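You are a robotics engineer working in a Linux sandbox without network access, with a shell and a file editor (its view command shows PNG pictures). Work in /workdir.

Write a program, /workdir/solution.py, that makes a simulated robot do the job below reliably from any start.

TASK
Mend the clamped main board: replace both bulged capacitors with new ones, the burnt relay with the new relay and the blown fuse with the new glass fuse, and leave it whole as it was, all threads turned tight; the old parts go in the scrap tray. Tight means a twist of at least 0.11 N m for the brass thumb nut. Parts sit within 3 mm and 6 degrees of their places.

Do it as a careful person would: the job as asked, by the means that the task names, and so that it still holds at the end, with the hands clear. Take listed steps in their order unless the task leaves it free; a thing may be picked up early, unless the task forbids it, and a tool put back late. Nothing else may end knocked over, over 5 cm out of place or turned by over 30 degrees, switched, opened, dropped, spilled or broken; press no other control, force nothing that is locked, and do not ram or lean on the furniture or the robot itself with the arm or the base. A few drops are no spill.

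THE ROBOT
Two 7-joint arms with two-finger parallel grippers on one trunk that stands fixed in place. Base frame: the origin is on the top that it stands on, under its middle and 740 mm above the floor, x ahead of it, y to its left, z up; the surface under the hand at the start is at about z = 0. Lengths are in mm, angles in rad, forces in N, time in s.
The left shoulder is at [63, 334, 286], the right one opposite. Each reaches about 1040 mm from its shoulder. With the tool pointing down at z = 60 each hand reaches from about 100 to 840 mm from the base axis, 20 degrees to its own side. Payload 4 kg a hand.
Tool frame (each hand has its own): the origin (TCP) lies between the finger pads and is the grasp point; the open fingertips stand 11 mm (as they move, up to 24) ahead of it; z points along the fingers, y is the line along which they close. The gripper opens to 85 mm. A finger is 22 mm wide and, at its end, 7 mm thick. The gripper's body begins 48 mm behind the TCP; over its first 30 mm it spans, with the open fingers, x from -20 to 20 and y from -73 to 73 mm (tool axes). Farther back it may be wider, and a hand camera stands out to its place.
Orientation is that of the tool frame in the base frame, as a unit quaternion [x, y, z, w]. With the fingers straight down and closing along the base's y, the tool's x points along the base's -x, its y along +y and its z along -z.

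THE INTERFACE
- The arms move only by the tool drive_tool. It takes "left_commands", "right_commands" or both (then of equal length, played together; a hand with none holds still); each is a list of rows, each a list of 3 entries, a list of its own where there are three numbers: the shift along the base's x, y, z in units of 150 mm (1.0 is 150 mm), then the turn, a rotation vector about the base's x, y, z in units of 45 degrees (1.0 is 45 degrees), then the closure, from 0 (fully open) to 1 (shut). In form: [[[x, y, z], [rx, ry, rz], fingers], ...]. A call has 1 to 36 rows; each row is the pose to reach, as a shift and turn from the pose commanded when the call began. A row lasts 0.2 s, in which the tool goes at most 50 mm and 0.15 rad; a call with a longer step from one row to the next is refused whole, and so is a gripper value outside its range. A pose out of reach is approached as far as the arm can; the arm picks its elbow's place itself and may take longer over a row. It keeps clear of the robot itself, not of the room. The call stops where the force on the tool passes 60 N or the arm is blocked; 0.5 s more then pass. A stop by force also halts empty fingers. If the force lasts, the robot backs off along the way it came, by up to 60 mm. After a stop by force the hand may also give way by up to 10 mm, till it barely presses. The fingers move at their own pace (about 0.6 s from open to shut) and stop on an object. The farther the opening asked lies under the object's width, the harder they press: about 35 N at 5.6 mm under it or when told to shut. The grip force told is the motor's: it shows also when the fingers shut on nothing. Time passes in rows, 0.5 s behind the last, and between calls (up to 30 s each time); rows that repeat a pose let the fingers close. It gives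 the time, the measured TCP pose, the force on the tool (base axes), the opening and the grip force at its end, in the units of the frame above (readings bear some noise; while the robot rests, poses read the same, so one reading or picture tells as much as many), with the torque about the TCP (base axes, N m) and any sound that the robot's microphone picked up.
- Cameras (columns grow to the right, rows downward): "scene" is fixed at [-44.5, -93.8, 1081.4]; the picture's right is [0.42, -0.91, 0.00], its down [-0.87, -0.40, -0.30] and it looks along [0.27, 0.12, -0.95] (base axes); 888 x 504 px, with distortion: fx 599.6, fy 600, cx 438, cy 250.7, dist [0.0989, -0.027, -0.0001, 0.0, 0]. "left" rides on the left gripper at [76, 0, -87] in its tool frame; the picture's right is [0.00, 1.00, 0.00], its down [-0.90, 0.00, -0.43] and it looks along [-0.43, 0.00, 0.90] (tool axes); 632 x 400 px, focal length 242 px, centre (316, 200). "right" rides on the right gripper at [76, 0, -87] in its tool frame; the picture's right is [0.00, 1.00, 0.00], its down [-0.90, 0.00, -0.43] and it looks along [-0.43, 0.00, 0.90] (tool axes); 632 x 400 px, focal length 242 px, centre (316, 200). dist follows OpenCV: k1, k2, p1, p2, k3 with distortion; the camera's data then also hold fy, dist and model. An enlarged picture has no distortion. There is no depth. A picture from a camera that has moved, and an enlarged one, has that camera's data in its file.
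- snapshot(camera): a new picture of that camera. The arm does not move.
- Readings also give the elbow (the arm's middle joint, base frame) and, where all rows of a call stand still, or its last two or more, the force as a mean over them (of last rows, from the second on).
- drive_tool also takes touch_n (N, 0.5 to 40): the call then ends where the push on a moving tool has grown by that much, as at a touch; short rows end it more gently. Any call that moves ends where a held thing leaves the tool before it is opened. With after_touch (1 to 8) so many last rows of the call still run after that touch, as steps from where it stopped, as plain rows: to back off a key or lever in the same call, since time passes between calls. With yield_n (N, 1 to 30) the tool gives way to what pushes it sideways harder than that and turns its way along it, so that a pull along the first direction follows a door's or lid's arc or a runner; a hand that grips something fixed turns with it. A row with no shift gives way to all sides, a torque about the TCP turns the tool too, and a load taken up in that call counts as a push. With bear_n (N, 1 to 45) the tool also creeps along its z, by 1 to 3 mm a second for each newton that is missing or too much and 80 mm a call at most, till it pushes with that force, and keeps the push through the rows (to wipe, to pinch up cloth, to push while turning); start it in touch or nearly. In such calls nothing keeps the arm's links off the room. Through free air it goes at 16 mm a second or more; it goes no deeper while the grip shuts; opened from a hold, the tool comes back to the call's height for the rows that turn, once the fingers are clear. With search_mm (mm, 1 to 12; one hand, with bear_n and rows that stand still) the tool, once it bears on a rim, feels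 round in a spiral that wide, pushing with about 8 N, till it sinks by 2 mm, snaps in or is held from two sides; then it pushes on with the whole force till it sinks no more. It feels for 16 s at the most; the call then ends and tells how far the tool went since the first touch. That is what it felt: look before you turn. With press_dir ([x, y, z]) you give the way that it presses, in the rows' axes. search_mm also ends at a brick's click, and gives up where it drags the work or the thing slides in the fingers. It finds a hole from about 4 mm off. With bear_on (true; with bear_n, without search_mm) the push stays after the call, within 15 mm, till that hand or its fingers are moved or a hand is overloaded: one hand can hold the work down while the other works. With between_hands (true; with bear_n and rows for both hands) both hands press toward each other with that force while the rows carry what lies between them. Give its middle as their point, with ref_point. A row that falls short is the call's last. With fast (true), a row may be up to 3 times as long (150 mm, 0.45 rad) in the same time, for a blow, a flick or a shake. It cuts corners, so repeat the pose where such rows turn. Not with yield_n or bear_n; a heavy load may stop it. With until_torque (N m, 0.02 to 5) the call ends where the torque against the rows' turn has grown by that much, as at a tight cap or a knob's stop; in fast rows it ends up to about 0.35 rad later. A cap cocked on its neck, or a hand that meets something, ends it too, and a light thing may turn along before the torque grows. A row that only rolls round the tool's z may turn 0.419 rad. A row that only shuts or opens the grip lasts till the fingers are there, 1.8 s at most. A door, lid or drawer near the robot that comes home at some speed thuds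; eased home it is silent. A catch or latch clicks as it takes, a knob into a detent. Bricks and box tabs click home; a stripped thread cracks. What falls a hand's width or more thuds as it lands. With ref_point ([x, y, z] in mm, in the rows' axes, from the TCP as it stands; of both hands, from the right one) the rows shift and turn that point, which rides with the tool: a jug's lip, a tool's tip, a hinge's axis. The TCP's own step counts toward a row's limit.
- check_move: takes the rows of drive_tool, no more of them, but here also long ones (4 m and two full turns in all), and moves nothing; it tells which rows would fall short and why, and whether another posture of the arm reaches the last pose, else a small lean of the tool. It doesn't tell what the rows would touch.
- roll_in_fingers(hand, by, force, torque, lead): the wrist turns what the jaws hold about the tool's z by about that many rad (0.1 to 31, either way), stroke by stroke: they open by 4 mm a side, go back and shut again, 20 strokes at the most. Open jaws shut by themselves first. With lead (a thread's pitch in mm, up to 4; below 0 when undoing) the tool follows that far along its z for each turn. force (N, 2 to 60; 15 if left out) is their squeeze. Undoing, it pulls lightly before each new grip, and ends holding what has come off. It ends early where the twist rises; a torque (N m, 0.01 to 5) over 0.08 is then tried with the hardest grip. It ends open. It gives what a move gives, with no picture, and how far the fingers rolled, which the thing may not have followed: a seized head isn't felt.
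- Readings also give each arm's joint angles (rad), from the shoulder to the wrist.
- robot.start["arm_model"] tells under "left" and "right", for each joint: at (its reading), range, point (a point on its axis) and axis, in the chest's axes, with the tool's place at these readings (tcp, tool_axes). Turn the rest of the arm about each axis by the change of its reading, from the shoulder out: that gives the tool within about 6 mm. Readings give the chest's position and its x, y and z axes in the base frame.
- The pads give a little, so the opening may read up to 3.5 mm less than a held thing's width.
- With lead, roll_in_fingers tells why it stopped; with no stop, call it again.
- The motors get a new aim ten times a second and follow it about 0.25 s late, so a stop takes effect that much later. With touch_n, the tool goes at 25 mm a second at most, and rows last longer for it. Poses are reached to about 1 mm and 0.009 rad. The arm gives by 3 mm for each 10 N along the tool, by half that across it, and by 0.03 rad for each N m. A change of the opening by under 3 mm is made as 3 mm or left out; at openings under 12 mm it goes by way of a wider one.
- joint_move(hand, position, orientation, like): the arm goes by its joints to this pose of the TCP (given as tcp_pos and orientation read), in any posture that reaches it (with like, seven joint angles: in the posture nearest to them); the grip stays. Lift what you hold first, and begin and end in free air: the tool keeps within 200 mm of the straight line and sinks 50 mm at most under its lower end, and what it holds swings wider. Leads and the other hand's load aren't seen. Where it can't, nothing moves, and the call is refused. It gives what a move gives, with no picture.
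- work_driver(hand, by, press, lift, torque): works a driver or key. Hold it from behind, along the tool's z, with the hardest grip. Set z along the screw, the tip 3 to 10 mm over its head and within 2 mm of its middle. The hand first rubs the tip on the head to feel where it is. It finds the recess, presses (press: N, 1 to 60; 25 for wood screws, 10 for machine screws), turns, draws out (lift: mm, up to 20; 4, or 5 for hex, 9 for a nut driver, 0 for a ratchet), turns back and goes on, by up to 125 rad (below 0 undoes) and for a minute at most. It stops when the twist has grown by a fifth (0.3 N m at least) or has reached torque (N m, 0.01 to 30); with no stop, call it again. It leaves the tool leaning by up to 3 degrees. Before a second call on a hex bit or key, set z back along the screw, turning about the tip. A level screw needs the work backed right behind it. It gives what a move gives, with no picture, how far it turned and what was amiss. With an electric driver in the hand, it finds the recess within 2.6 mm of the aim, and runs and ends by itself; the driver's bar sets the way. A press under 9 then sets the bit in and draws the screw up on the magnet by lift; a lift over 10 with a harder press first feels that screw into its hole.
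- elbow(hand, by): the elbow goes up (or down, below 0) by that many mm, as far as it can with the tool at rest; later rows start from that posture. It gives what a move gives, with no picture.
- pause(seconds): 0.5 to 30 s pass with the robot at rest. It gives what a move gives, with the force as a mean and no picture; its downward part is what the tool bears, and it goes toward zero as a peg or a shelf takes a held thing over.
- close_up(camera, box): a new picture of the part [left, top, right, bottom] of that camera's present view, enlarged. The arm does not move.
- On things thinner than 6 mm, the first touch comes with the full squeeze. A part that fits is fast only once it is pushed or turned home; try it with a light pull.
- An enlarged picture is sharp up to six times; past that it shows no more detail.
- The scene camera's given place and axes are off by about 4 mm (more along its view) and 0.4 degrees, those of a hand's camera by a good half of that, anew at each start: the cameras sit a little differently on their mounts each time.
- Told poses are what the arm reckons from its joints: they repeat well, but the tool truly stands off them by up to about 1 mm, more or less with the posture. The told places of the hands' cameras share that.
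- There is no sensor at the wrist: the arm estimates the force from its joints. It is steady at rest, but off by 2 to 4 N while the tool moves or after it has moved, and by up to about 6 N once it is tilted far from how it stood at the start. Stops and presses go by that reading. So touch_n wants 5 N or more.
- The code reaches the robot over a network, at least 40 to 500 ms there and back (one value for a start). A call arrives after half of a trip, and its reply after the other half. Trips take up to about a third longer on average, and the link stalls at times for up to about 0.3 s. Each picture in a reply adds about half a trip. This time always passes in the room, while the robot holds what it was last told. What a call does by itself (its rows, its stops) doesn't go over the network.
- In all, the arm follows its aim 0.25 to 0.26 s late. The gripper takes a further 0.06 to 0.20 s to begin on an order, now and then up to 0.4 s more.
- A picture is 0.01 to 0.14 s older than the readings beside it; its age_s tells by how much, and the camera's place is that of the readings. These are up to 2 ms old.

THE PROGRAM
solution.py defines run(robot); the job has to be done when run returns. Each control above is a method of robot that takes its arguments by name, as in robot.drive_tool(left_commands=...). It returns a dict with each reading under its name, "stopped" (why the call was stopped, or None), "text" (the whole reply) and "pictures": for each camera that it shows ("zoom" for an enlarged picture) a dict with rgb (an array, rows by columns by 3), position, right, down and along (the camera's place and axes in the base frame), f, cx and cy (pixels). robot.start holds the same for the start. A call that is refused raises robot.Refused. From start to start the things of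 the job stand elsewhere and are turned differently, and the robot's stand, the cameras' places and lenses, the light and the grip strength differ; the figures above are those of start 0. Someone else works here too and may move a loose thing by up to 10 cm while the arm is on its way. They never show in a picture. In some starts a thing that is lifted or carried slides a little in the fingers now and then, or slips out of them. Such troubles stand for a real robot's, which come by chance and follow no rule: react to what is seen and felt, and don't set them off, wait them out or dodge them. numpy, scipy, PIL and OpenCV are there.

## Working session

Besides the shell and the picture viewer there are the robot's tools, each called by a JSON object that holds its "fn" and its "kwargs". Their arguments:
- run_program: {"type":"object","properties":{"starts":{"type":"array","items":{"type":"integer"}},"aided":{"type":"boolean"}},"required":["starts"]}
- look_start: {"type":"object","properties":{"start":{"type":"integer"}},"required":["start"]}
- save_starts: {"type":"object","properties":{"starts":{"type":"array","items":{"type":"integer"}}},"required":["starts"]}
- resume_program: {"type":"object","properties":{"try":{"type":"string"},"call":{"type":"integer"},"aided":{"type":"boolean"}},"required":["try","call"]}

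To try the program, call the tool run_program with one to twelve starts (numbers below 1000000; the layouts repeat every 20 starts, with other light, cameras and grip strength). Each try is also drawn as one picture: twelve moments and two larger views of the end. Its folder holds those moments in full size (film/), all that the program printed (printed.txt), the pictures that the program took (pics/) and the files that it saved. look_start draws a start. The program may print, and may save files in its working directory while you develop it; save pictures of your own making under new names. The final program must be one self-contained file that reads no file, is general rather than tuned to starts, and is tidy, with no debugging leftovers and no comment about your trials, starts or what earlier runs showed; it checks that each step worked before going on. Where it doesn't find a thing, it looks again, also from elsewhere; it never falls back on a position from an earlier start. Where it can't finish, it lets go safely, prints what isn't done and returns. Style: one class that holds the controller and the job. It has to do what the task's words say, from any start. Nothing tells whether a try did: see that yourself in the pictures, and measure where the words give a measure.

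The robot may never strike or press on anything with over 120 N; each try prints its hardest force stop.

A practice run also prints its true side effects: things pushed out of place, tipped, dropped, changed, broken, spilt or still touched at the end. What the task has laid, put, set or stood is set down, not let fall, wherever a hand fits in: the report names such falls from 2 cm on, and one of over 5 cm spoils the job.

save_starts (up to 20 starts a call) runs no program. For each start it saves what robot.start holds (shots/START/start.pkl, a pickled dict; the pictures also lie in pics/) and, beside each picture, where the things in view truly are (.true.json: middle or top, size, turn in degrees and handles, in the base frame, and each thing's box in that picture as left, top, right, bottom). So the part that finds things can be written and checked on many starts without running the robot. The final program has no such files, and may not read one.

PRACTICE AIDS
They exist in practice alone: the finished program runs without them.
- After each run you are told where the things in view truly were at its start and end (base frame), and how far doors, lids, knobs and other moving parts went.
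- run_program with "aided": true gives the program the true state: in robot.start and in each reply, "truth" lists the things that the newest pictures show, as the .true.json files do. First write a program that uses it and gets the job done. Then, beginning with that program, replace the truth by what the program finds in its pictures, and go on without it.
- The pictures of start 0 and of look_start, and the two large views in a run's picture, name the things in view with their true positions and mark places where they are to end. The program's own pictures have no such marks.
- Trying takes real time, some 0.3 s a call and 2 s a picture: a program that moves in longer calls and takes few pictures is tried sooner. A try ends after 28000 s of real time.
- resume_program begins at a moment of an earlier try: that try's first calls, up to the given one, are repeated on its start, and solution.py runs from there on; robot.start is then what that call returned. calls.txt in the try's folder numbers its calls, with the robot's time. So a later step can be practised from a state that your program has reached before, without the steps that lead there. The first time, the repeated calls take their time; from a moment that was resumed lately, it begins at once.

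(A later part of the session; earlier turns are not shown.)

```bash
cd /workdir && cat src/p3_handling.py
```

```text
    # ---------------------------------------------------------------- grips

    @staticmethod
    def top_grips(name, frame, depth=None, headings=(90, -90)):
        """Grips (cost, pose) from a standing part's top, with the fingertips so deep below it."""
        half_x, _, _, height = BODIES[kind_of(name)]
        above = height - (depth or TOP_GRIP[kind_of(name)]) + fingertip(2 * half_x)
        return [(0.0, frame @ shift(z=above) @ turn("z", heading) @ DOWN) for heading in headings]

    def foot_grips(self, name, frame):
        """Grips that leave a part's top free for the other hand, with the camera toward the pins."""
        kind, axis = kind_of(name), frame[:3, 2]
        half_x, _, radius, height = BODIES[kind]
        if axis[2] < -0.9:
            return self.top_grips(name, frame @ shift(z=height) @ turn("x", 180), FOOT_GRIP[kind])
        across = unit(np.cross(UP, axis))
        if not radius:
            across = frame[:3, 0] * np.sign(frame[:3, 0] @ across)
        if abs(axis[2]) > 0.5 or abs(across[2]) > 0.5:
            return []
        base = pose(carry(frame, (0, 0, FOOT_GRIP[kind] - 11)), np.c_[-axis, across, np.cross(across, axis)])
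        leans = [(0, 0), (15, 0)] + [(30, 0), *product((0, 15), (14, -14))] * bool(radius)
        return [self.leaning_grip(name, frame, base, -pitch, roll) for pitch, roll in leans]

    def middle_grips(self, name, frame, axis=0):
        """Grips across the middle of a loose part; a box is taken across the given one of its level axes."""
        half_x, _, radius, _ = BODIES[kind_of(name)]
        if radius != half_x:
            across = frame[:3, [i for i in range(3) if i != np.abs(frame[2, :3]).argmax()][axis]]
            acrosses, leans = [across, -across], product((0, 20, -20, 40, -40), [0])
        elif abs(frame[2, 2]) > 0.7:
            acrosses = [(frame @ turn("z", heading))[:3, 0] for heading in range(0, 360, 30)]
            leans = product((0, 20, -20), [0])
        else:
            across = unit(np.cross(UP, frame[:3, 2]))
            acrosses, leans = [across, -across], [(40, 0), (-40, 0), *product((0, 20, -20), (0, 14, -14))]
        grips = []
        for across, (pitch, roll) in product(acrosses, leans):
            ahead = unit(np.cross(UP, across))
            base = pose(middle_of(name, frame), np.c_[ahead, across, np.cross(ahead, across)])
            grips.append(self.leaning_grip(name, frame, base, pitch, roll))
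        return grips

    @staticmethod
    def leaning_grip(name, frame, base, pitch, roll):
        """A grip (cost, pose) that leans away from the base pose and goes as deep as the part's support allows."""
        width, depth = width_of(name, frame, base[:3, 1]), width_of(name, frame, base[:3, 2]) / 2
        reach = depth - min(2.2, depth / 3) - np.abs(np.sin(np.radians([roll, pitch]))) @ (width / 2 + 13, 11)
        tool = base @ turn("x", roll) @ shift(z=min(reach, 9)) @ turn("y", pitch) @ shift(z=-fingertip(width))
        return abs(pitch) / 20 + abs(roll) / 7, tool

    def fuse_grips(self, name, frame):
        """Slanted grips, so that only a corner of each finger dips between the clips; the camera is on top."""
        centre, grips = middle_of(name, frame), []
        dip = 3.5 if name in self.fitted else 2.2
        for side, pitch, roll in product((1, -1), (45, 38), (0, 7, -7, 14, -14)):
            along = side * frame[:3, 2]
            across = unit(np.cross(-UP, along))
            base = pose(centre, np.c_[along, across, np.cross(along, across)]) @ turn("x", roll)
            slope = np.tan(np.radians(pitch))
            tool = base @ shift(x=3.7 * (slope - 1 / slope), z=dip) @ turn("y", pitch) @ shift(x=11, z=-fingertip(6))
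            grips.append(((45 - pitch + abs(roll)) / 7, tool))
        return grips

    def nut_grips(self, name, frame):
        """Grips that come as nearly from a nut's top as its pose allows."""
        if frame[2, 2] > 0.9:
            return self.top_grips(name, frame, headings=range(0, 360, 30))
        return [(cost + np.degrees(np.arccos(np.clip(-tool[:3, 2] @ frame[:3, 2], -1, 1))) / 8, tool)
                for cost, tool in self.middle_grips(name, frame)]

    def any_grips(self, name, frame):
        if kind_of(name) == "fuse":
            return self.fuse_grips(name, frame)
        if kind_of(name) == "nut":
            return self.nut_grips(name, frame)
        return self.top_grips(name, frame) if frame[2, 2] > 0.9 else self.middle_grips(name, frame)

    def crosswise_grips(self, name, frame):
        return self.middle_grips(name, frame, 1)

    # ---------------------------------------------------------------- taking

    def rest(self, hand):
        """Takes an arm up and outward, out of the other's way."""
        if np.abs(self.joints(hand)[1:6] - RESTING).max() < 0.1:
            return
        shape = np.vstack([self.hand_shape(self.opening(hand)), self.load_shape(hand)])
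        others = self.body(OTHER[hand])
        for outward in (0.45, 0.25, 0.1, -0.05, -0.2):
            joints = np.array([[-outward, *RESTING, np.clip(self.joints(hand)[6], -2, 2)]])
            gap, tools = self.arm_gaps(hand, joints, shape, others)
            if min(gap[0], self.gaps(self.placed(shape, tools), others=others).min()) > 4:
                if self.travel(hand, joints[0]):
                    return
        raise RuntimeError(f"the {hand} arm has no free way up")

    def work_with(self, hand):
        self.rest(OTHER[hand])

    def holder(self, name):
        return next((hand for hand in OTHER if self.held[hand] and self.held[hand][0] == name), None)

    @staticmethod
    def from_above(grips, height=HOVER):
        return [(cost, [raised(tool, height), tool]) for cost, tool in grips]

    def may_brush(self, name):
        """The obstacles that are no obstacles to fingers round this thing."""
        return [name, *{"fuse": ["clips", "spare clips"], "nut": ["studs"]}.get(kind_of(name), []) * (name in self.fitted)]

    def can_reach(self, hand, grips, width, skip):
        """Whether the hand can get to one of the grips, once the other hand is out of its way."""
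        column = self.body(OTHER[hand])[:5]
        return any(self.postures(hand, self.from_above(grips), width, skip, column, batches=3))

    def pick_up(self, name, hands, *styles):
        """Takes a thing with the first of the hands that can, in the first style of grip that leaves room.

        A style lists grips for a name and a pose. Returns the hand, or None if no grip is in reach.
        """
        if name in self.astray:
            self.search(name)
        frame = self.things[name]
        for margin, style, hand in product((9, 6) if kind_of(name) == "fuse" else (12, 6), styles, hands):
            grips = style(name, frame)
            opening = width_of(name, frame, grips[0][1][:3, 1]) + margin if grips else None
            if grips and self.can_reach(hand, grips, opening, self.may_brush(name)):
                self.take(hand, name, style, opening)
                return hand
        return None

    def get_hold_of(self, name, hands=(RIGHT, LEFT)):
        """The hand that holds a thing, after picking it up if need be."""
        styles = [self.any_grips] + [self.crosswise_grips] * (kind_of(name) == "relay" and name not in self.fitted)
        hand = self.holder(name) or self.pick_up(name, hands, *styles)
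        if not hand:
            self.astray |= {name} - self.fitted
            raise RuntimeError(f"no hand can get at the {name}")
        return hand

    def reach_for(self, hand, name, style, opening):
        """Brings the open fingers round a thing, looking again on the way."""
        self.work_with(hand)
        self.set_fingers(hand, opening)
        for _ in range(3):
            options = self.from_above(style(name, self.things[name]))
            planned = self.approach(hand, options, skip=self.may_brush(name))[1]
            if not self.glance(hand, name):
                self.astray.add(name)
                raise RuntimeError(f"the {name} is no longer where it was")
            tool = min((tool for _, tool in style(name, self.things[name])), key=lambda tool: self.apart(tool, planned))
            if self.apart(tool, planned) < 8:
                self.glide(hand, raised(tool, HOVER))
                self.glide(hand, raised(tool, 24))
                self.drive(hand, tool, pace=5, touch_n=12)
                if self.now["stopped"]:
                    break
                return self.settle(hand, tool)
        self.astray |= {name} - self.fitted
        raise RuntimeError(f"the {hand} hand could not get round the {name}")

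    @staticmethod
    def pinched(name, grip):
        """A part's pose in the tool's frame, once the fingers have squared and centred it."""
        grip = squared(name, grip, np.array([0.0, 1.0, 0.0]))
        return shift(y=-middle_of(name, grip)[1]) @ grip

    def close_on(self, hand, name, frame):
        """Shuts the fingers and takes the part on, if they stop at its width."""
        before, grip = self.opening(hand), self.pinched(name, inverse(self.tool(hand)) @ frame)
        self.set_fingers(hand, 0)
        if not -4.5 < self.opening(hand) - width_of(name, grip, np.array([0.0, 1.0, 0.0])) < 2:
            closed_to = self.opening(hand)
            self.set_fingers(hand, before)
            self.astray |= {name} - self.fitted - {self.held[OTHER[hand]] and self.held[OTHER[hand]][0]}
            raise RuntimeError(f"the {hand} hand closed to {closed_to} mm on the {name}")
        self.things.pop(name, None)
        self.held[hand], self.grip_width[hand] = (name, grip), self.opening(hand)

    def take(self, hand, name, style, opening):
        """Picks a thing up, or pulls it out, and measures how it sits in the fingers."""
        self.reach_for(hand, name, style, opening)
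        self.close_on(hand, name, self.things[name])
        self.fitted.discard(name)
        self.move_by(hand, z=COVER_LIFT, pace=3.5)
        if name != "cover":
            self.glide(hand, raised(self.aim[hand], HOVER - COVER_LIFT))
            self.measure_hold(hand)

    # ---------------------------------------------------------------- putting

    def put(self, hand, places):
        """Sets the held thing down at the best of the places (cost, pose) and draws the hand back."""
        name, grip = self.held[hand]
        opening = self.grip_width[hand] + 12
        options = self.from_above([(cost, frame @ inverse(grip)) for cost, frame in places])
        planned = self.approach(hand, options, opening)[1]
        self.measure_hold(hand)
        slid = lowest(name, planned @ grip) - lowest(name, planned @ self.held[hand][1])
        tool = shift(z=max(slid, -0.5)) @ planned
        self.glide(hand, raised(tool, 16))
        self.drive(hand, tool, pace=4, touch_n=8)
        self.release(hand, opening)

    def release(self, hand, opening):
        self.let_go(hand)
        self.set_fingers(hand, opening)
        self.glide(hand, raised(self.tool(hand), HOVER))

    def clear_places(self, name, resting, near, headings):
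        """Places (cost, pose) on the open bench for a thing that rests as in the given pose, the best first."""
        centre = middle_of(name, resting)
        level = shift(-centre[0], -centre[1], 0.6 - lowest(name, resting)) @ resting
        spots = carry(self.board, [(x, y, 0) for x in range(-160, 400, 30) for y in range(-570, 330, 30)])
        ways = list(product(spots[(spots[:, 0] > 130) & (spots[:, 0] < 600)], headings))
        frames = np.array([shift(*spot) @ turn("z", heading) @ level for spot, heading in ways])
        balls = self.placed(self.part_shape(name), frames)
        columns = np.vstack([self.body(hand)[:2] for hand in OTHER])
        room = self.gaps(balls + [0, 0, 0, 20], ["bench", name], columns).min(axis=1)
        costs = np.array([norm(spot[:2] - near[:2]) / 150 + abs(heading) / 180 for spot, heading in ways])
        costs += np.maximum(0, 35 - room) / 20
        for other, frame in self.things.items():
            if other != name and frame[2, 3] < 30:
                costs += np.maximum(0, 110 - norm(balls[:, :, :2] - frame[:2, 3]).min(axis=1)) / 25
        return [(costs[i], frames[i]) for i in np.argsort(costs) if room[i] > 3]

    def put_aside(self, hand, resting):
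        """Sets the held thing on a clear spot of the bench, any way round, resting as in the given pose."""
        name = self.held[hand][0]
        self.put(hand, self.clear_places(name, resting, self.tool(hand)[:3, 3], (0, 45, -45, 90, -90, 180))[:200])

    def lay(self, hand, spots, fault):
        """Lays the held part on one of the spots (cost, point), with the slant of the hand that has the least fault."""
        name, grip = self.held[hand]
        places = []
        for heading, slant, roll in product(range(0, 360, 45), (0, 25, 40, 50, 60), (0, 180)):
            tool = turn("z", heading) @ turn("y", slant) @ turn("z", roll) @ DOWN
            tips = carry(tool, [(x, 0, fingertip(self.grip_width[hand])) for x in (-11, 11)])
            floor = min(lowest(name, tool @ grip) - 0.8, tips[:, 2].min() - 2.2)
            frame = shift(*-middle_of(name, tool @ grip)[:2], -floor) @ tool @ grip
            places += [(cost + fault(frame), shift(*spot) @ frame) for cost, spot in spots]
        self.put(hand, places)

    def clear_spots(self, hand):
        """Spots (cost, point) on the open bench for the small part that a hand holds."""
        places = self.clear_places(self.held[hand][0], np.eye(4), self.tool(hand)[:3, 3], [0])
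        return [(cost, frame[:3, 3] * (1, 1, 0)) for cost, frame in places[:25]]

    def scrap(self, name):
        """Pulls a worn part out and lays it in the tray."""
        self.worn.add(name)
        hand = self.get_hold_of(name, (LEFT, RIGHT))
        self.lay(hand, self.tray_spots(), lambda frame: middle_of(name, frame)[2] / 4)

    # ---------------------------------------------------------------- turning a part upright

    def fetch(self, name):
        """Gets a new part into a hand, held by its top; returns that hand."""
        for _ in range(4):
            hand = self.holder(name)
            if hand and self.held[hand][1][2, 2] < -0.95:
                return hand
            if hand:
                self.lay_in_the_open(hand)
            giver = self.pick_up(name, (RIGHT, LEFT), self.foot_grips)
            if giver:
                self.hand_over(giver)
            else:
                self.get_hold_of(name)
        raise RuntimeError(f"no hand gets the {name} by its top")

    def lay_in_the_open(self, hand):
        """Lays the held part flat where a hand can take it by its foot."""
        name = self.held[hand][0]
        self.lay(hand, self.clear_spots(hand), lambda frame: middle_of(name, frame)[2] / 2 + 8 * abs(frame[2, 2]))
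        self.astray.add(name)

    def hand_over(self, giver):
        """One hand holds a part out by its foot, and the other takes it by its top."""
        name, taker = self.held[giver][0], OTHER[giver]
        kind = kind_of(name)
        opening = 2 * BODIES[kind][0] + 12
        self.set_fingers(taker, opening)
        self.meet(giver, opening)
        self.measure_hold(giver)
        frame = self.tool(giver) @ self.held[giver][1]
        for _ in range(2):
            frame = self.sight_in_hand(taker, frame, name)
            tool = min((tool for _, tool in self.top_grips(name, frame)),
                       key=lambda tool: self.apart(tool, self.tool(taker)))
            self.glide(taker, tool @ shift(z=-TOP_GRIP[kind] - 12))
        self.drive(taker, tool, pace=4, touch_n=12)
        if self.now["stopped"]:
            raise RuntimeError(f"the {taker} hand could not get round the {name}")
        self.settle(taker, tool)
        self.close_on(taker, name, frame)
        self.held[giver] = None
        self.set_fingers(giver, opening)
        self.glide(giver, self.tool(giver) @ shift(z=-HOVER))
        self.measure_hold(taker)

    def meet(self, giver, opening):
        """Brings both hands to a place where one can take the other's part; low down if possible."""
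        (name, grip), taker = self.held[giver], OTHER[giver]
        slant = np.degrees(np.arccos(grip[2, 2]))
        here, meetings = self.tool(giver)[:3, 3], []
        spots = [(cost, *frame[:2, 3], z) for cost, frame in self.clear_places(name, np.eye(4), here, [0])[:60]
                 for z in (75, 110, 150, 200)]
        spots += [(3.0, *carry(self.board, (x, y, z))) for x, y, z in product((0, 60), (-200, -100, 0), (170, 230))]
        for _ in range(700):
            cost, x, y, z = spots[self.random.integers(len(spots))]
            lean = self.random.uniform(-20, 20) - (180 - slant) / 2
            tool = turn("z", self.random.uniform(0, 360)) @ turn("x", self.random.normal(0, 12)) @ turn("y", lean) @ DOWN
            tool = shift(*((x, y, z) - middle_of(name, tool @ grip))) @ tool
            meetings.append((cost + z / 40, tool))

        def takings(tool):
            return [(0.0, [top @ shift(z=-HOVER), top]) for _, top in self.top_grips(name, tool @ grip)]

        def in_reach(tool):
            tracks = np.array([poses for _, poses in takings(tool)])
            span = norm(carry(tracks, [(0, 0, -309)])[:, :, 0] - self.arms[taker]["points"][1])
            return 260 < span.min() and span.max() < 715

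        options = [(cost, [tool, tool @ shift(z=-HOVER)]) for cost, tool in meetings if in_reach(tool)]
        tried = set()
        for index, giving, _ in self.postures(giver, options, opening, slack=10, batches=20):
            if index in tried:
                continue
            tried.add(index)
            body = self.body(giver, giving)
            for _, taking, _ in self.postures(taker, takings(options[index][1][0]), opening,
                                              others=body[body[:, 3] > 12], slack=3):
                if self.travel(giver, giving) and self.travel(taker, taking):
                    return
                break
        raise RuntimeError(f"the hands find no place to pass the {name}")
```

```bash
cd /workdir && cat src/p4_job.py
```

```text
    # ---------------------------------------------------------------- getting to know the bench

    def furnish(self, cover):
        """Lays the fixtures and the board's own parts out round the seated cover's frame."""
        self.board = board = shift(*cover[:2, 3]) @ turn("z", np.degrees(np.arctan2(cover[1, 0], cover[0, 0])))
        for name, boxes in FIXTURES.items():
            self.solids[name] = [solid(board, *box[:4], -20, box[4]) for box in boxes]
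        self.solids["lamp"] = [solid(board, *LAMP)]
        self.solids["studs"] = [solid(board @ shift(y=y), -5, 5, -5, 5, 0, STUD_TOP, 5) for y in STUDS]
        self.seats = {"cover": board @ shift(z=COVER_TOP - BODIES["cover"][3]),
                      "burnt relay": board @ shift(0, RELAY_SOCKET, BOARD_TOP),
                      "blown fuse": board @ shift(*FUSE_SEAT) @ turn("x", 90) @ shift(z=-BODIES["fuse"][3] / 2)}
        for side, y in zip(("left", "right"), STUDS):
            self.seats[side + " nut"] = board @ shift(0, y, COVER_TOP)
        for side, y in zip(("left", "middle", "right"), CAPACITOR_SOCKETS):
            self.seats[side + " capacitor"] = board @ shift(0, y, BOARD_TOP)
        self.things.update(self.seats)
        self.fitted.update(self.seats)

    def find_board(self):
        """Finds the board and the leaflet without going near them; returns the views that showed them."""
        views = [self.view_of(camera, picture) for camera, picture in self.robot.start["pictures"].items()]
        for _ in range(4):
            for guess in self.board_guesses(views)[:4]:
                guess = guess @ shift(z=COVER_TOP - BODIES["cover"][3])
                for camera in (RIGHT, "scene", LEFT):
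                    cover = self.cover_in(self.enlarge(camera, corners_of("cover", guess, 15)), guess, 50)
                    if cover is not None:
                        self.furnish(guess if self.apart(cover, guess) > 25 else cover)
                        self.place_leaflet(views)
                        return views
            for hand in OTHER:
                self.glide(hand, shift(-60, 0, 25) @ self.aim[hand])
            views = [self.look(camera) for camera in (RIGHT, "scene", LEFT)]
        raise RuntimeError("the board is nowhere to be seen")

    def study_cover(self, hand):
        """Calibrates a hand's camera on the cover's dots; returns the cover's frame and some wide views."""
        self.work_with(hand)
        cover, sightings, views = self.seats["cover"], [], []
        for heading in (0, 90, -90, 180, 45, -45):
            headings = heading + np.degrees(np.arctan2(cover[1, 0], cover[0, 0])) + np.array([0, 20, -20])
            if len(sightings) < 3 and self.view_from(hand, carry(cover, (0, 0, 48)), 200, headings, (14, 24, 4)):
                view = self.enlarge(hand, corners_of("cover", cover), 1.05)
                dots = self.read_dots(view, cover)
                if dots and len(dots[0]) > 110:
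                    sightings.append((view, dots))
                    cover = self.calibrate(hand, sightings, cover)
                    views.append(self.look(hand))
        if len(sightings) < 2:
            raise RuntimeError(f"the {hand} camera gets no good sight of the cover")
        return cover, views

    def find_spare_fuse(self):
        """The new fuse is clipped on that end of the foam which shows less of the foam's colour."""
        self.search("foam")
        ends = [self.things["foam"] @ turn("z", heading) @ shift(*SPARE_FUSE) for heading in (0, 180)]
        views = [self.look(RIGHT), self.look("scene")]
        pink = [np.max([sample(self.coloured(view["tones"], "foam"),
                               self.project(view, carry(end, lattice([-2, 0, 2], np.arange(-15, 16)))))
                        for view in views], axis=0).mean() for end in ends]
        end = ends[np.argmin(pink)]
        self.things["new fuse"] = end @ turn("x", 90) @ shift(z=-BODIES["fuse"][3] / 2)
        self.fitted.add("new fuse")
        self.solids["spare clips"] = [solid(end, -7, 7, y, y + 8, -11, 4) for y in (-18, 10)]

    def set_up(self):
        views, boards = self.find_board(), {}
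        for hand in (LEFT, RIGHT):
            cover, seen = self.study_cover(hand)
            views += seen
            self.furnish(cover)
            boards[hand] = self.board
        self.bias = {hand: board @ inverse(self.board) for hand, board in boards.items()}
        self.place_leaflet(views)
        self.search("tray")
        self.find_spare_fuse()
        for name in NEW_PARTS:
            self.search(name)

    # ---------------------------------------------------------------- the nuts

    def over_stud(self, name, tool, sense):
        """Brings the right hand over a nut's grip, in a posture that allows long strokes; returns grip and stroke."""
        skip = [name, "studs", "cover"]
        for stroke in (5.2, 4.2, 3.0, 1.8):
            options = []
            for heading in range(0, 360, 40):
                first = tool @ turn("z", heading)
                turns = [first @ turn("z", -sense * np.degrees(stroke) * share) for share in (0.25, 0.5, 0.75, 1)]
                options.append((0.0, [shift(z=30) @ first, first, *turns]))
            if any(self.postures(RIGHT, options, 30, skip)):
                return self.approach(RIGHT, options, 30, skip)[1], stroke
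        raise RuntimeError(f"the right hand has no room to turn the {name}")

    def spin(self, angle, follow=True, **options):
        """Turns the right hand anticlockwise, seen from above, and lets it follow the thread."""
        rise = THREAD_PITCH * angle / (2 * np.pi) * follow
        self.play(RIGHT, rise * UP, angle * UP, int(np.ceil(abs(angle) / 0.23)), **options)

    def comes_away(self):
        """Pulls lightly at what the right hand holds, and goes back if that stays fast."""
        aim, height = self.aim[RIGHT], self.height(RIGHT)
        self.drive(RIGHT, shift(z=height + 4.5 - aim[2, 3]) @ aim, pace=3, dwell=1)
        if self.height(RIGHT) - height > 3:
            return True
        self.drive(RIGHT, shift(z=height - aim[2, 3]) @ aim)
        return False

    def get_round_nut(self, name, sense):
        """Brings the open right fingers round a nut on its stud; returns the stroke that they can make."""
        self.work_with(RIGHT)
        self.set_fingers(RIGHT, 30)
        tool, stroke = self.over_stud(name, self.top_grips(name, self.things[name])[0][1], sense)
        self.drive(RIGHT, tool, pace=5, touch_n=12)
        self.settle(RIGHT, tool)
        return stroke

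    def regrip_nut(self, name, stroke):
        self.let_go(RIGHT)
        self.set_fingers(RIGHT, 28)
        self.spin(-stroke, follow=False)
        self.close_on(RIGHT, name, self.things[name])

    def unscrew(self, name):
        stroke = self.get_round_nut(name, 1)
        self.close_on(RIGHT, name, self.things[name])
        for turned in np.arange(stroke, 75, stroke):
            self.spin(stroke)
            if turned > 25 and self.comes_away():
                self.fitted.remove(name)
                return self.move_by(RIGHT, z=8)
            self.regrip_nut(name, stroke)
        raise RuntimeError(f"the {name} does not come off")

    def hold_upright(self, name):
        """Gets a loose nut into the right hand, top up; one that lies otherwise is stood up on the bench first."""
        for _ in range(5):
            hand = self.get_hold_of(name)
            if hand == RIGHT and self.held[hand][1][2, 2] < -0.98:
                return
            self.lay(hand, self.clear_spots(hand), lambda frame: np.degrees(np.arccos(np.clip(frame[2, 2], -1, 1))) / 5)
            self.astray.add(name)
        raise RuntimeError(f"the {name} will not stand upright")

    def take_nut_off(self, name):
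        if name in self.fitted:
            self.unscrew(name)
        self.hold_upright(name)
        self.put_aside(RIGHT, self.seats[name])

    def start_thread(self, name):
        """Sets the held nut on its stud and turns it till the thread holds it; returns the stroke."""
        on_top = shift(z=STUD_TOP - COVER_TOP) @ self.seats[name]
        for offset in OFFSETS[:7]:
            tool, stroke = self.over_stud(name, self.top_grips(name, on_top)[0][1], -1)
            self.measure_hold(RIGHT)
            nut = tool @ self.held[RIGHT][1]
            tool = shift(*on_top[:3, 3] + offset) @ pose(axes=squared(name, nut, UP)[:3, :3]) @ inverse(nut) @ tool
            self.glide(RIGHT, shift(z=2) @ tool)
            self.settle(RIGHT, shift(z=2) @ tool)
            self.move_by(RIGHT, z=-5.5, pace=1, dwell=1)
            self.spin(-stroke, pivot=self.tool(RIGHT)[:3, :3] @ self.held[RIGHT][1][:3, 3])
            if not self.comes_away():
                return stroke
            self.move_by(RIGHT, z=15)
        raise RuntimeError(f"the {name} does not take the thread")

    def put_nut_on(self, name):
        if name not in self.fitted:
            self.hold_upright(name)
            stroke = self.start_thread(name)
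            self.fitted.add(name)
            self.let_go(RIGHT)
            self.set_fingers(RIGHT, 28)
            self.move_by(RIGHT, z=30)
        self.things[name] = shift(z=self.things[name][2, 3] - COVER_TOP) @ self.seats[name]
        self.get_round_nut(name, -1)
        for _ in range(4):
            self.call("roll_in_fingers", hand=RIGHT, by=31, force=30, torque=TIGHT, lead=THREAD_PITCH)
            self.aim[RIGHT] = self.tool(RIGHT)
            if "twist" in self.now["text"]:
                break
        self.things[name] = self.seats[name]
        self.closure[RIGHT] = 1 - 30 / 85
        self.glide(RIGHT, shift(z=HOVER) @ self.aim[RIGHT])

    # ---------------------------------------------------------------- the cover

    def slide_way(self, grip):
        """Options for the right hand to slide the held cover in over the studs from either end."""
        seated = self.seats["cover"] @ inverse(grip)
        over = shift(z=COVER_LIFT) @ seated
        return [(cost, [shift(*side * COVER_SLIDE * self.board[:3, 1]) @ over, over, seated])
                for cost, side in ((0.0, -1), (3.0, 1))]

    def lift_cover(self):
        """Takes the cover and raises it: just over the studs if it sits on them, else well clear of the board."""
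        seated = "cover" in self.fitted
        self.get_hold_of("cover", [RIGHT])
        if not seated and lowest("cover", self.tool(RIGHT) @ self.held[RIGHT][1]) > 25:
            self.glide(RIGHT, shift(z=HOVER) @ self.aim[RIGHT])
        self.measure_hold(RIGHT)
        return seated

    def slide_cover(self, tool):
        self.drive(RIGHT, tool, pace=8, touch_n=12)
        if self.now["stopped"]:
            raise RuntimeError("the cover catches on something")

    def take_cover_off(self):
        if self.lift_cover():
            outside, over, _ = self.slide_way(self.held[RIGHT][1])[0][1]
            self.glide(RIGHT, over)
            self.slide_cover(outside)
        self.put_aside(RIGHT, self.seats["cover"])

    def put_cover_on(self):
        hand = RIGHT
        self.lift_cover()
        grip = self.held[hand][1]
        outside, over, _ = self.approach(hand, self.slide_way(grip), self.opening(hand) + 12, ["board", "studs"])
        self.measure_hold(hand)
        slid = grip @ inverse(self.held[hand][1])
        self.glide(hand, outside @ slid)
        self.slide_cover(over @ slid)
        for offset in OFFSETS:
            self.measure_hold(hand)
            tool = shift(*offset) @ self.seats["cover"] @ inverse(self.held[hand][1])
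            self.glide(hand, shift(z=9) @ tool)
            self.settle(hand, shift(z=9) @ tool)
            self.move_by(hand, z=-10.5, pace=1.5, dwell=1, touch_n=12)
            if self.height(hand) < tool[2, 3] + 1.5:
                self.release(hand, self.opening(hand) + 14)
                self.things["cover"] = self.seats["cover"]
                return self.fitted.add("cover")
            self.glide(hand, shift(z=COVER_LIFT) @ tool)
        raise RuntimeError("the cover does not go over the studs")

    # ---------------------------------------------------------------- the parts

    def press_home(self, hand, tool, travel):
        """Pushes the held part down its last travel, to where the tool has this pose; tells whether it went in."""
        self.glide(hand, shift(z=travel + 2) @ tool)
        self.settle(hand, shift(z=travel + 2) @ tool)
        self.move_by(hand, z=-5, pace=1, dwell=1)
        touch, snapped = self.height(hand), False
        for push in (5.0, 6.0):
            self.move_by(hand, z=self.height(hand) - push - self.aim[hand][2, 3], pace=0.7, dwell=2)
            snapped |= self.heard("snap")
        if snapped or touch - self.height(hand) > 3:
            self.move_by(hand, z=self.height(hand) - 7 - self.aim[hand][2, 3], pace=1, dwell=2)
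            snapped |= self.heard("snap")
        self.move_by(hand, z=self.height(hand) - self.aim[hand][2, 3])
        return snapped

    def plug_in(self, name, socket):
        """Plugs a new capacitor or relay into an empty socket."""
        hand, kind = self.fetch(name), kind_of(name)
        seat, opening = self.bias[hand] @ self.seats[socket], self.grip_width[hand] + 10
        self.work_with(hand)
        for offset in OFFSETS:
            self.approach(hand, self.from_above([(0.0, seat @ inverse(self.held[hand][1]))]), opening, ["board"])
            self.measure_hold(hand)
            holes = self.find_holes(hand, kind, seat)
            tool = shift(*offset) @ holes @ inverse(self.held[hand][1])
            self.glide(hand, shift(z=HOVER) @ tool)
            if self.press_home(hand, tool, PIN_LENGTH):
                self.fitted.add(name)
                return self.release(hand, opening)
            self.glide(hand, shift(z=HOVER) @ tool)
        raise RuntimeError(f"the {name} does not go into its socket")

    def clip_in(self, name, socket):
        """Presses the new fuse into the empty clips."""
        hand = self.get_hold_of(name, (LEFT, RIGHT))
        seat = self.bias[hand] @ self.seats[socket]
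        middle = shift(z=BODIES["fuse"][3] / 2)
        for offset in OFFSETS:
            grip = self.held[hand][1] @ middle
            tools = [(abs(roll - 90) / 7, seat @ middle @ turn("y", flip) @ turn("z", roll) @ inverse(grip))
                     for flip in (0, 180) for roll in range(0, 360, 5)]
            tools = [(np.degrees(np.arcsin(abs(tool[2, 1]))) / 7, tool) for _, tool in tools if tool[2, 2] < -0.5]
            planned = self.approach(hand, self.from_above(tools), 15, ["clips"])[1]
            self.measure_hold(hand)
            tool = shift(*offset) @ planned @ grip @ inverse(self.held[hand][1] @ middle)
            self.glide(hand, shift(z=HOVER) @ tool)
            if self.press_home(hand, tool, 5):
                self.fitted.add(name)
                return self.release(hand, 15)
            self.glide(hand, shift(z=HOVER) @ tool)
        raise RuntimeError(f"the {name} does not go into its clips")

    # ---------------------------------------------------------------- the job

    def back_off(self):
        """After a trouble: frees the fingers of what is fast, and draws the hands up."""
        for hand in OTHER:
            self.aim[hand] = self.tool(hand)
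            if self.held[hand] and self.held[hand][0] in self.fitted:
                self.let_go(hand)
            if not self.held[hand] and self.closure[hand] == 1:
                self.set_fingers(hand, self.grip_width[hand] + 10)
            if self.height(hand) < 130:
                self.move_by(hand, z=HOVER, pace=10)

    def attempt(self, step, *arguments):
        """Does a step of the job; after a trouble it takes the step up again from how things then are."""
        for _ in range(6):
            try:
                return step(*arguments)
            except (RuntimeError, self.robot.Refused) as error:
                trouble = error
                print(f"Trouble: {trouble}.")
            try:
                self.back_off()
            except (RuntimeError, self.robot.Refused) as error:
                print(f"Trouble: {error}.")
        raise RuntimeError(trouble)

    def mend(self):
        nuts = ("left nut", "right nut")
        self.attempt(self.set_up)
        for nut in nuts:
            self.attempt(self.take_nut_off, nut)
        self.attempt(self.take_cover_off)
        for old, new in zip([*self.attempt(self.find_bulged), "burnt relay", "blown fuse"], (*NEW_PARTS, "new fuse")):
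            self.attempt(self.scrap, old)
            self.attempt(self.clip_in if old == "blown fuse" else self.plug_in, new, old)
        self.attempt(self.put_cover_on)
        for nut in nuts:
            self.attempt(self.put_nut_on, nut)
        for hand in OTHER:
            self.attempt(self.rest, hand)
```

```bash
cd /workdir && cat src/p2x_finding.py; cat dev.py; cat ed.py st.py
```

```text
    # ---------------------------------------------------------------- finding things

    def view_from(self, hand, target, distance, headings=range(0, 360, 45), slants=(14, 30, 0), skip=()):
        """Moves a hand's camera to a clear sight of a point, preferring the earlier slants; tells whether it could."""
        sight, eye = turn("y", -14)[:3, 2], self.mount[hand][:3, 3]
        ways = list(product(headings, enumerate(slants), (distance, 0.8 * distance, 1.25 * distance)))
        tools = np.array([shift(*target) @ turn("z", heading) @ turn("y", 14 - slant) @ DOWN
                          @ shift(*-(eye + far * sight)) for heading, (_, slant), far in ways])
        lines = np.linspace(carry(tools, [eye])[:, 0], target, 40, axis=1)
        spread = np.broadcast_to(np.linspace(14, 4, 40)[:, None], lines.shape[:2] + (1,))
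        room = self.gaps(np.concatenate([lines, spread], axis=2), skip, self.body(OTHER[hand]))
        room = np.where(norm(lines - target) > 22, room, FAR).min(axis=1)
        options = [(0.7 * rank + (far != distance) + max(0, 4 - gap) / 3, [tool])
                   for (_, (rank, _), far), tool, gap in zip(ways, tools, room) if gap > -5]
        try:
            self.approach(hand, options, slack=8)
        except NoWay:
            return False
        return True

    def blobs(self, view, kind):
        """The rays toward patches of a thing's colour, and the solid angles that these fill."""
        mask = (blur(self.coloured(view["tones"], kind), 1) > 0.45).astype(np.uint8)
        size = 1 + 2 * int(view["focal"][0] / 150)
        _, _, stats, centres = cv2.connectedComponentsWithStats(
            cv2.morphologyEx(mask, cv2.MORPH_CLOSE, np.ones((size, size))))
        large = np.flatnonzero(stats[1:, cv2.CC_STAT_AREA] >= 10) + 1
        rays = self.rays(view, centres[large])
        return rays, stats[large, cv2.CC_STAT_AREA] / view["focal"].prod() * (rays @ view["pose"][:3, 2]) ** 3

    def lookalikes(self, name):
        """The middle and the size of each other thing that has this one's colour and lies at a known place."""
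        hue = COLOURS[kind_of(name)][0]
        return [(middle_of(other, frame), max(BODIES[kind_of(other)][0], BODIES[kind_of(other)][3] / 2))
                for other, frame in self.things.items() if other != name and other not in self.astray
                and kind_of(other) in COLOURS and abs(COLOURS[kind_of(other)][0] - hue) < 25]

    def spots_of(self, view, name):
        """Where the view shows patches of a thing's colour and size, at places where such a thing may lie."""
        kind, eye = kind_of(name), view["pose"][:3, 3]
        half_x, half_y, _, height = BODIES[kind]
        area, rise = 2 * half_x * max(height, 2 * half_y), min(half_y, height / 2)
        unlikely = ("leaflet", "trunk", "next bench", "walls", "tall parts", "studs")
        likely = [each for each in (*self.solids, *self.things) if each not in unlikely]
        spots = []
        for ray, filled in zip(*self.blobs(view, kind)):
            line = np.c_[eye + np.outer(np.arange(40, 1500, 3), ray), np.full(487, rise)]
            steps = np.flatnonzero(self.gaps(line, [*unlikely, name]) < 0)
            if len(steps) and self.gaps(line[:steps[0] + 1] * [1, 1, 1, 0], likely).min() > -12:
                spot = line[steps[0], :3]
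                x, y, _ = carry(inverse(self.board), spot)
                known = any(norm(np.cross(ray, middle - eye)) < size + 2 and norm(middle - spot) < 2 * size + rise
                            for middle, size in self.lookalikes(name))
                if 0.25 < filled * norm(spot - eye) ** 2 / area < 2.2 and x > -350 and y < 400 and not known:
                    spots.append(spot)
        return spots

    def examine(self, name, spot):
        """Looks at a spot from several sides; the pose of the thing if that is what lies there, else None."""
        kind = kind_of(name)
        half_x, _, _, height = BODIES[kind]
        large = half_x > 30
        for hand in [hand for hand in (RIGHT, LEFT) if not self.held[hand]]:
            self.work_with(hand)
            views, weights, pull = [], np.eye(3) / 100, spot / 100
            for heading in (0, 120, 240):
                if len(views) == 1 + (not large) + (kind == "relay"):
                    break
                if not self.view_from(hand, spot, 190 + half_x, heading + np.array([0, 25, -25, 50, -50]),
                                      (14, 30) if large else (32, 20, 8), [name]):
                    continue
                view = self.enlarge(hand, spot + (max(half_x, height / 2) + 22) * np.vstack([np.eye(3), -np.eye(3)]))
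                (rays, filled), eye = self.blobs(view, kind), view["pose"][:3, 3]
                if not len(rays):
                    break
                ray = rays[np.argmax(filled / (1 + (norm(np.cross(rays, spot - eye)) / half_x) ** 4))]
                across = np.eye(3) - np.outer(ray, ray)
                views, weights, pull = views + [view], weights + across, pull + across @ eye
                spot = np.linalg.solve(weights, pull)
            else:
                if not views:
                    continue
            if not views:
                return None
            frame, share = self.best_pose(views, name, spot)
            known = any(norm(middle_of(name, frame) - middle) < 0.7 * size for middle, size in self.lookalikes(name))
            return frame if share > (0.4 if large else SEEN) and not known else None
        return None

    def search(self, name):
        """Finds a thing: first in what the cameras show as they stand, then from places round where it last was."""
        self.astray.add(name)
        last = middle_of(name, self.things[name]) if name in self.things else carry(self.board, (0, -200, 0))
        stations = carry(self.board, [(x, y, 20) for x in (-110, 110) for y in (-400, -220, -40, 140, 290)])
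        stations = [None, last * [1, 1, 0] + [0, 0, 30], *sorted(stations, key=lambda station: norm(station - last))]
        seen = []
        for station in stations:
            hands = [hand for hand in (RIGHT, LEFT) if not self.held[hand]]
            if station is None:
                cameras = [*hands, "scene"]
            else:
                cameras = next(([hand] for hand in hands if self.work_with(hand) or self.view_from(hand, station, 280)), [])
            for view in [self.look(camera) for camera in cameras]:
                if name == "cover":
                    frames = (self.cover_in(view, self.things[name]),)
                else:
                    spots = sorted(self.spots_of(view, name), key=lambda spot: norm(spot - last))
                    spots = [spot for spot in spots if all(norm(spot - other) > 20 for other in seen)]
                    seen += spots
                    frames = (self.examine(name, spot) for spot in spots)
                for frame in frames:
                    if frame is not None:
                        self.things[name] = frame
                        return self.astray.remove(name)
        raise RuntimeError(f"the {name} is nowhere to be seen")

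    def cover_in(self, view, guess, least=121):
        """The cover's pose from its dots, or None if fewer than so many show."""
        dots = self.read_dots(view, guess)
        if dots is None or len(dots[0]) < least:
            return None
        top = guess @ shift(z=BODIES["cover"][3])
        points, spread = dots[0] - (0, 0, BODIES["cover"][3]), np.array([20, 20, 20, 0.1, 0.1, 0.3])
        six = least_squares(lambda six: np.r_[(self.project(view, carry(top @ twist(six), points)) - dots[1]).ravel(),
                                              six / spread / 10], np.zeros(6), x_scale=spread).x
        return top @ twist(six) @ shift(z=-BODIES["cover"][3])

    def glance(self, hand, name):
        """Checks on a thing from where the hand stands and corrects its pose; tells whether it is still there."""
        if name in self.fitted and name in self.seats:
            self.things[name] = self.bias[hand] @ self.seats[name]
            return True
        frame = self.things[name]
        view = self.enlarge(hand, corners_of(name, frame, 8))
        if view is None:
            return False
        if name == "cover":
            frame = self.cover_in(view, frame, 60)
        else:
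            spread = (1.5, 1.5, 0.2, 0.3, 0.3, 1) if name in self.fitted else (3, 3, 0.3, 0.7, 0.7, 6)
            frame, share = self.locate([view], name, [frame], shift(*middle_of(name, frame)), spread, True)
            frame = frame if share > SEEN else None
        if frame is not None:
            self.things[name] = frame
        return frame is not None

    def measure_hold(self, hand):
        """Measures how a part sits between the fingers."""
        name, grip = self.held[hand]
        tool, across = self.tool(hand), self.tool(hand)[:3, 1]
        frame = tool @ grip
        view = self.enlarge(hand, corners_of(name, frame, 6), 1)
        if name == "cover":
            frame = self.cover_in(view, frame, 40)
        elif kind_of(name) == "fuse":
            frame = self.along_fuse(view, tool @ self.pinched(name, grip))[0]
        else:
            frame = tool @ self.pinched(name, grip)
            along = frame[:3, 2] if abs(grip[1, 2]) < 0.7 else frame[:3, 0]
            basis = pose(middle_of(name, frame), np.c_[np.cross(across, along), across, along])
            pad = rings(11, 4, 0, -15, fingertip(self.opening(hand)))
            view["masks"] = [carry(tool @ shift(y=side * (self.opening(hand) / 2 + 2.5)), pad) for side in (1, -1)]
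            spread = (2.5, 1.2, 2.5, 0.7, 6, 4 if kind_of(name) == "capacitor" else 0.7)
            frame, share = self.locate([view], name, [frame], basis, spread, True)
            frame = frame if share > SEEN else None
        if frame is not None:
            self.held[hand] = name, inverse(tool) @ frame

    def sight_in_hand(self, looker, frame, name):
        """The pose of a part that the other hand holds out, from about that frame."""
        view = self.enlarge(looker, corners_of(name, frame, 8))
        if view:
            frame, share = self.locate([view], name, [frame], shift(*middle_of(name, frame)), (3, 3, 3, 4, 4, 4), True)
            if share > SEEN:
                return frame
        raise RuntimeError(f"the {looker} camera does not make out the {name}")

    def find_holes(self, hand, kind, seat, step=0.1):
        """A socket's frame as the hand's camera sees it."""
        view = self.enlarge(hand, carry(seat, rings(16, 12, 0, 0)))
        offsets = np.arange(-60, 61) * step
        size = tuple(int(side / step) // 2 * 2 + 1 for side in HOLES[kind][::-1])
        scores = 0
        for x, y in PINS[kind]:
            tones = sample(view["tones"], self.project(view, carry(seat, lattice(x + offsets, y + offsets))))
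            bright = np.ascontiguousarray(tones[..., 2] + tones[..., 0])
            scores += cv2.blur(bright, (size[0] + 10, size[1] + 10)) - cv2.blur(bright, size)
        scores = scores[35:-35, 35:-35]
        row, column = np.unravel_index(scores.argmax(), scores.shape)
        return seat @ shift(offsets[35 + row], offsets[35 + column]) if scores.max() > 0.05 * len(PINS[kind]) else seat

    def find_bulged(self):
        """The names of the two capacitors whose tops are most stained."""
        names = [name for name in self.seats if kind_of(name) == "capacitor"]
        tops = np.array([carry(self.seats[name], lattice(range(-5, 6), range(-5, 6), 41)) for name in names])
        self.work_with(RIGHT)
        for heading in range(0, 360, 90):
            if self.view_from(RIGHT, tops.mean(axis=(0, 1, 2)), 200, (heading, heading + 30, heading - 30)):
                view = self.enlarge(RIGHT, tops.reshape(-1, 3), 1.5)
                tones = np.array([sample(view["tones"], self.project(view, top)).mean(axis=(0, 1)) for top in tops])
                stain = tones[:, 0] - tones[:, 1]
                if np.median(stain) - stain.min() > 0.25:
                    return [name for name, value in zip(names, stain) if value > stain.min()]
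        raise RuntimeError("no two capacitors look bulged")

    def tray_spots(self):
        """Spots (crowding, point) on the tray's floor."""
        for _ in range(2):
            tray = self.things["tray"]
            views = [self.enlarge(camera, corners_of("tray", tray, 10)) for camera in ("scene", *OTHER)]
            floor = carry(tray, lattice(np.arange(-72, 73, 3), np.arange(-57, 58, 3), 10))
            free = np.max([sample(self.coloured(view["tones"], "tray"), self.project(view, floor))
                           for view in views if view], axis=0) > 0.4
            if free.mean() > 0.6:
                break
            self.search("tray")
        room = 3 * cv2.distanceTransform(np.pad(free, 1).astype(np.uint8), cv2.DIST_L2, 3)[1:-1, 1:-1]
        return [(max(0, 32 - room[row, column]) / 4, floor[row, column] - (0, 0, 6))
                for row in range(10, 39, 7) for column in (10, 19, 28)]

import json, pickle, time, base64, zlib, traceback, sys
class Dev(Mender):
    tag='x'; done=(); calls=0; npic=0
    def __init__(s,robot,state=None):
        s.t0=time.time(); s.logf=open('log.txt','w'); s.results=[]
        if state is None: super().__init__(robot)
        else:
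            s.__dict__.update(state); s.done=list(s.results); s.results=[]
            class R:
                start=state['start']; Refused=robot.Refused
                def __getattr__(_,k): return getattr(robot,k)
            for p in R.start['pictures'].values(): p['rgb']=np.zeros(p['rgb'],np.uint8)
            s.robot=R()
    def log(s,*a):
        with np.printoptions(precision=2,suppress=True,linewidth=250):
            print(f"[{s.calls} t={s.now['t']:.0f} r={time.time()-s.t0:.0f}]",*a,file=s.logf,flush=True)
    def where(s,n=3):
        f=sys._getframe(2); o=[]
        while f:
            c=f.f_code.co_name
            if c not in('call','play','drive','move_by','glide','swing','travel','look','enlarge','keep','attempt','mend','run','<genexpr>','<listcomp>','wrap') and 'solution' in f.f_code.co_filename+'solution' and hasattr(Mender,c): o.append(c)
            f=f.f_back
        return o[:n]
    def call(s,control,**k):
        try: r=super().call(control,**k)
        except s.robot.Refused as e: s.log('REFUSED',control,e); raise
        s.calls+=1
        ex=[l for l in r['text'].split('\n') if l and not l.startswith(('t:','left','right','chest','truth'))]
        if control not in('snapshot','close_up'):
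            h=k.get('hand') or ('left' if 'left_commands' in k else 'right')
            n=len(k.get(h+'_commands',[]))
            s.log('  ',control[:1],h[0],n,'/'.join(s.where(2)),np.array(r[h+'_tcp_pos']),'F',np.array(r[h+'_wrist_force']),'Tz',r[h+'_wrist_torque'][2],'op',r[h+'_opening'],('STOP '+r['stopped'][:150]) if r['stopped'] else '',*[e[:300] for e in ex if not e.startswith('stopped')])
        return r
    def keep(s,view):
        if view is None: return None
        s.npic+=1; n=f"v{s.npic:03d}_{(s.where(1)+['x'])[0]}_{s.tag}".replace(' ','_')
        cv2.imwrite(n+'.png',view['rgb'][...,::-1])
        d={k:v for k,v in view.items() if k in('camera','told','dist','pose','focal','centre')}
        d.update(tool={h:s.tool(h) for h in OTHER},opening={h:s.opening(h) for h in OTHER},joints={h:s.joints(h) for h in OTHER},held=dict(s.held),things=dict(s.things),board=s.board,truth=s.now.get('truth'),seats=s.seats,bias=s.bias)
        pickle.dump(d,open(n+'.pkl','wb')); s.log('pic',n); return view
    def look(s,c): return s.keep(super().look(c))
    def enlarge(s,*a,**k): return s.keep(super().enlarge(*a,**k))
    def save(s):
        d={k:v for k,v in s.__dict__.items() if k not in('robot','logf','t0','done')}
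        d['now']={k:v for k,v in s.now.items() if k!='pictures'}
        d['start']={**s.robot.start,'pictures':{c:{**p,'rgb':p['rgb'].shape} for c,p in s.robot.start['pictures'].items()}}
        pickle.dump(d,open(f'state_{s.calls}.pkl','wb'))
    def attempt(s,step,*a):
        if len(s.results)<len(s.done): s.results.append(s.done[len(s.results)]); return s.results[-1]
        s.save(); s.tag=str(a[0]) if a else step.__name__; s.log('STEP',step.__name__,*a)
        if step.__name__ in STOP: raise SystemExit
        def wrap(*a):
            try: return step(*a)
            except Exception as e: s.log('TROUBLE',repr(e),'/'.join(f.name for f in traceback.extract_tb(e.__traceback__)[1:])); raise
        r=super().attempt(wrap,*a); s.results.append(r); return r
    def back_off(s): super().back_off(); s.save()
    def search(s,n):
        super().search(n); F=s.things[n]; s.log('FOUND',n,middle_of(n,F),'z',F[:3,2],'x',F[:3,0])
    def best_pose(s,v,k,m): r=super().best_pose(v,k,m); s.log('best',k,len(v),m,round(r[1],2)); return r
    def locate(s,v,n,*a,**k): r=super().locate(v,n,*a,**k); s.share=round(float(r[1]),2); return r
    share=0
    def delta(s,n,a,b): return middle_of(n,b)-middle_of(n,a),np.degrees(difference(a,b)[1])
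    def measure_hold(s,h):
        n,g=s.held[h]; super().measure_hold(h); G=s.held[h][1]; s.log('hold',n,'mid',middle_of(n,G),'d',*s.delta(n,g,G),s.share)
    def glance(s,h,n):
        a=s.things[n]; r=super().glance(h,n); s.log('glance',n,r,*s.delta(n,a,s.things[n]),s.share); return r
    def sight_in_hand(s,l,f,n): r=super().sight_in_hand(l,f,n); s.log('sight',n,*s.delta(n,f,r),s.share); return r
    def find_holes(s,h,k,seat): r=super().find_holes(h,k,seat); s.log('holes',r[:3,3],r[:3,3]-seat[:3,3]); return r
STOP=(); STATE=None
def run(robot):
    s=Dev(robot,STATE and pickle.loads(zlib.decompress(base64.b64decode(STATE))))
    try: s.mend()
    except SystemExit: pass
    except Exception: traceback.print_exc(limit=-3); s.save()
    print('calls',s.calls,'t',s.now['t'],'real',round(time.time()-s.t0))
import sys
def sub(f,a,b,n=1):
    f='src/'+f; t=open(f).read()
    assert t.count(a)>=1,(f,a[:60],'missing')
    assert n==0 or t.count(a)==n,(f,a[:60],t.count(a))
    open(f,'w').write(t.replace(a,b))
import re
def method(f,name,new):
    """replace (or delete if new=='') a method of the class"""
    f='src/'+f; t=open(f).read()
    m=re.search(r'\n(    @staticmethod\n)?    def '+name+r'\(.*?(?=\n\n    (@staticmethod|def |# ---)|\n*\Z)',t,re.S)
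    assert m,(f,name)
    open(f,'w').write(t[:m.start()]+('\n'+new.strip('\n') if new else '')+t[m.end()+(0 if new else 1):])
def after(f,name,new):
    f='src/'+f; t=open(f).read()
    m=re.search(r'\n(    @staticmethod\n)?    def '+name+r'\(.*?(?=\n\n    (@staticmethod|def |# ---)|\n*\Z)',t,re.S)
    assert m,(f,name)
    open(f,'w').write(t[:m.end()]+'\n\n'+new.strip('\n')+t[m.end():])
from vw import *
import time,re
def state(run,call=None,cls=Mender):
    R=glob.glob('runs/*'+run+'*')[-1]; fs={int(f.split('_')[-1][:-4]):f for f in glob.glob(R+'/state_*.pkl')}
    d=pickle.load(open(fs[call or max(fs)],'rb')); m=cls.__new__(cls); m.__dict__.update(d)
    class Rb: start=d['start']; Refused=KeyError
    m.robot=Rb; return m
def blame(m,balls,skip=(),others=None):
    names=[n for n in (*m.solids,*m.things) if n not in skip]; o={}
    for n in names:
        g=m.gaps(balls,[k for k in (*m.solids,*m.things) if k!=n])
        if g.min()<6: o[n]=(round(float(g.min()),1),int(np.unravel_index(g.argmin(),g.shape)[-1]))
    if others is not None: o['other']=round(float(m.gaps(balls,[*m.solids,*m.things],others).min()),1)
    return o
def why(m,hand,options,width,skip=(),others=None):
    shape=m.hand_shape(width); others=m.body(OTHER[hand]) if others is None else others
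    for c,poses in options:
        tr=m.fill_in(np.array([poses])); span=norm(carry(tr,[(0,0,-309)])[:,:,0]-m.arms[hand]['points'][1])
        low,high=m.arms[hand]['range'].T; J,e=m.converge(hand,m.random.uniform(low,high,(200,7)),np.repeat(tr[:,0],200,0),50,inset=.08); J=J[e>.08]
        s=f'{hand} x{poses[-1][:3,0].round(1)} span {span.min():.0f}-{span.max():.0f} hand {blame(m,m.placed(shape,tr[0]),skip,others)} ik {len(J)}'
        if len(J):
            P,e=m.follow(hand,J,np.repeat(tr,len(J),0)); g=m.arm_gaps(hand,P.reshape(-1,7),shape,others)[0].reshape(len(J),-1).min(1); ok=(e>.08)&(g>0); b=np.argmax(np.where(e>.08,g,-99))
            s+=f' ok {ok.sum()} gap {g[b]:.0f} ease {e[b]:.2f}'
            if not ok.any(): s+=str(blame(m,m.arm_shape(m.forward(hand,P[b])[1])[:,5:],(),others))
        print(s)
```

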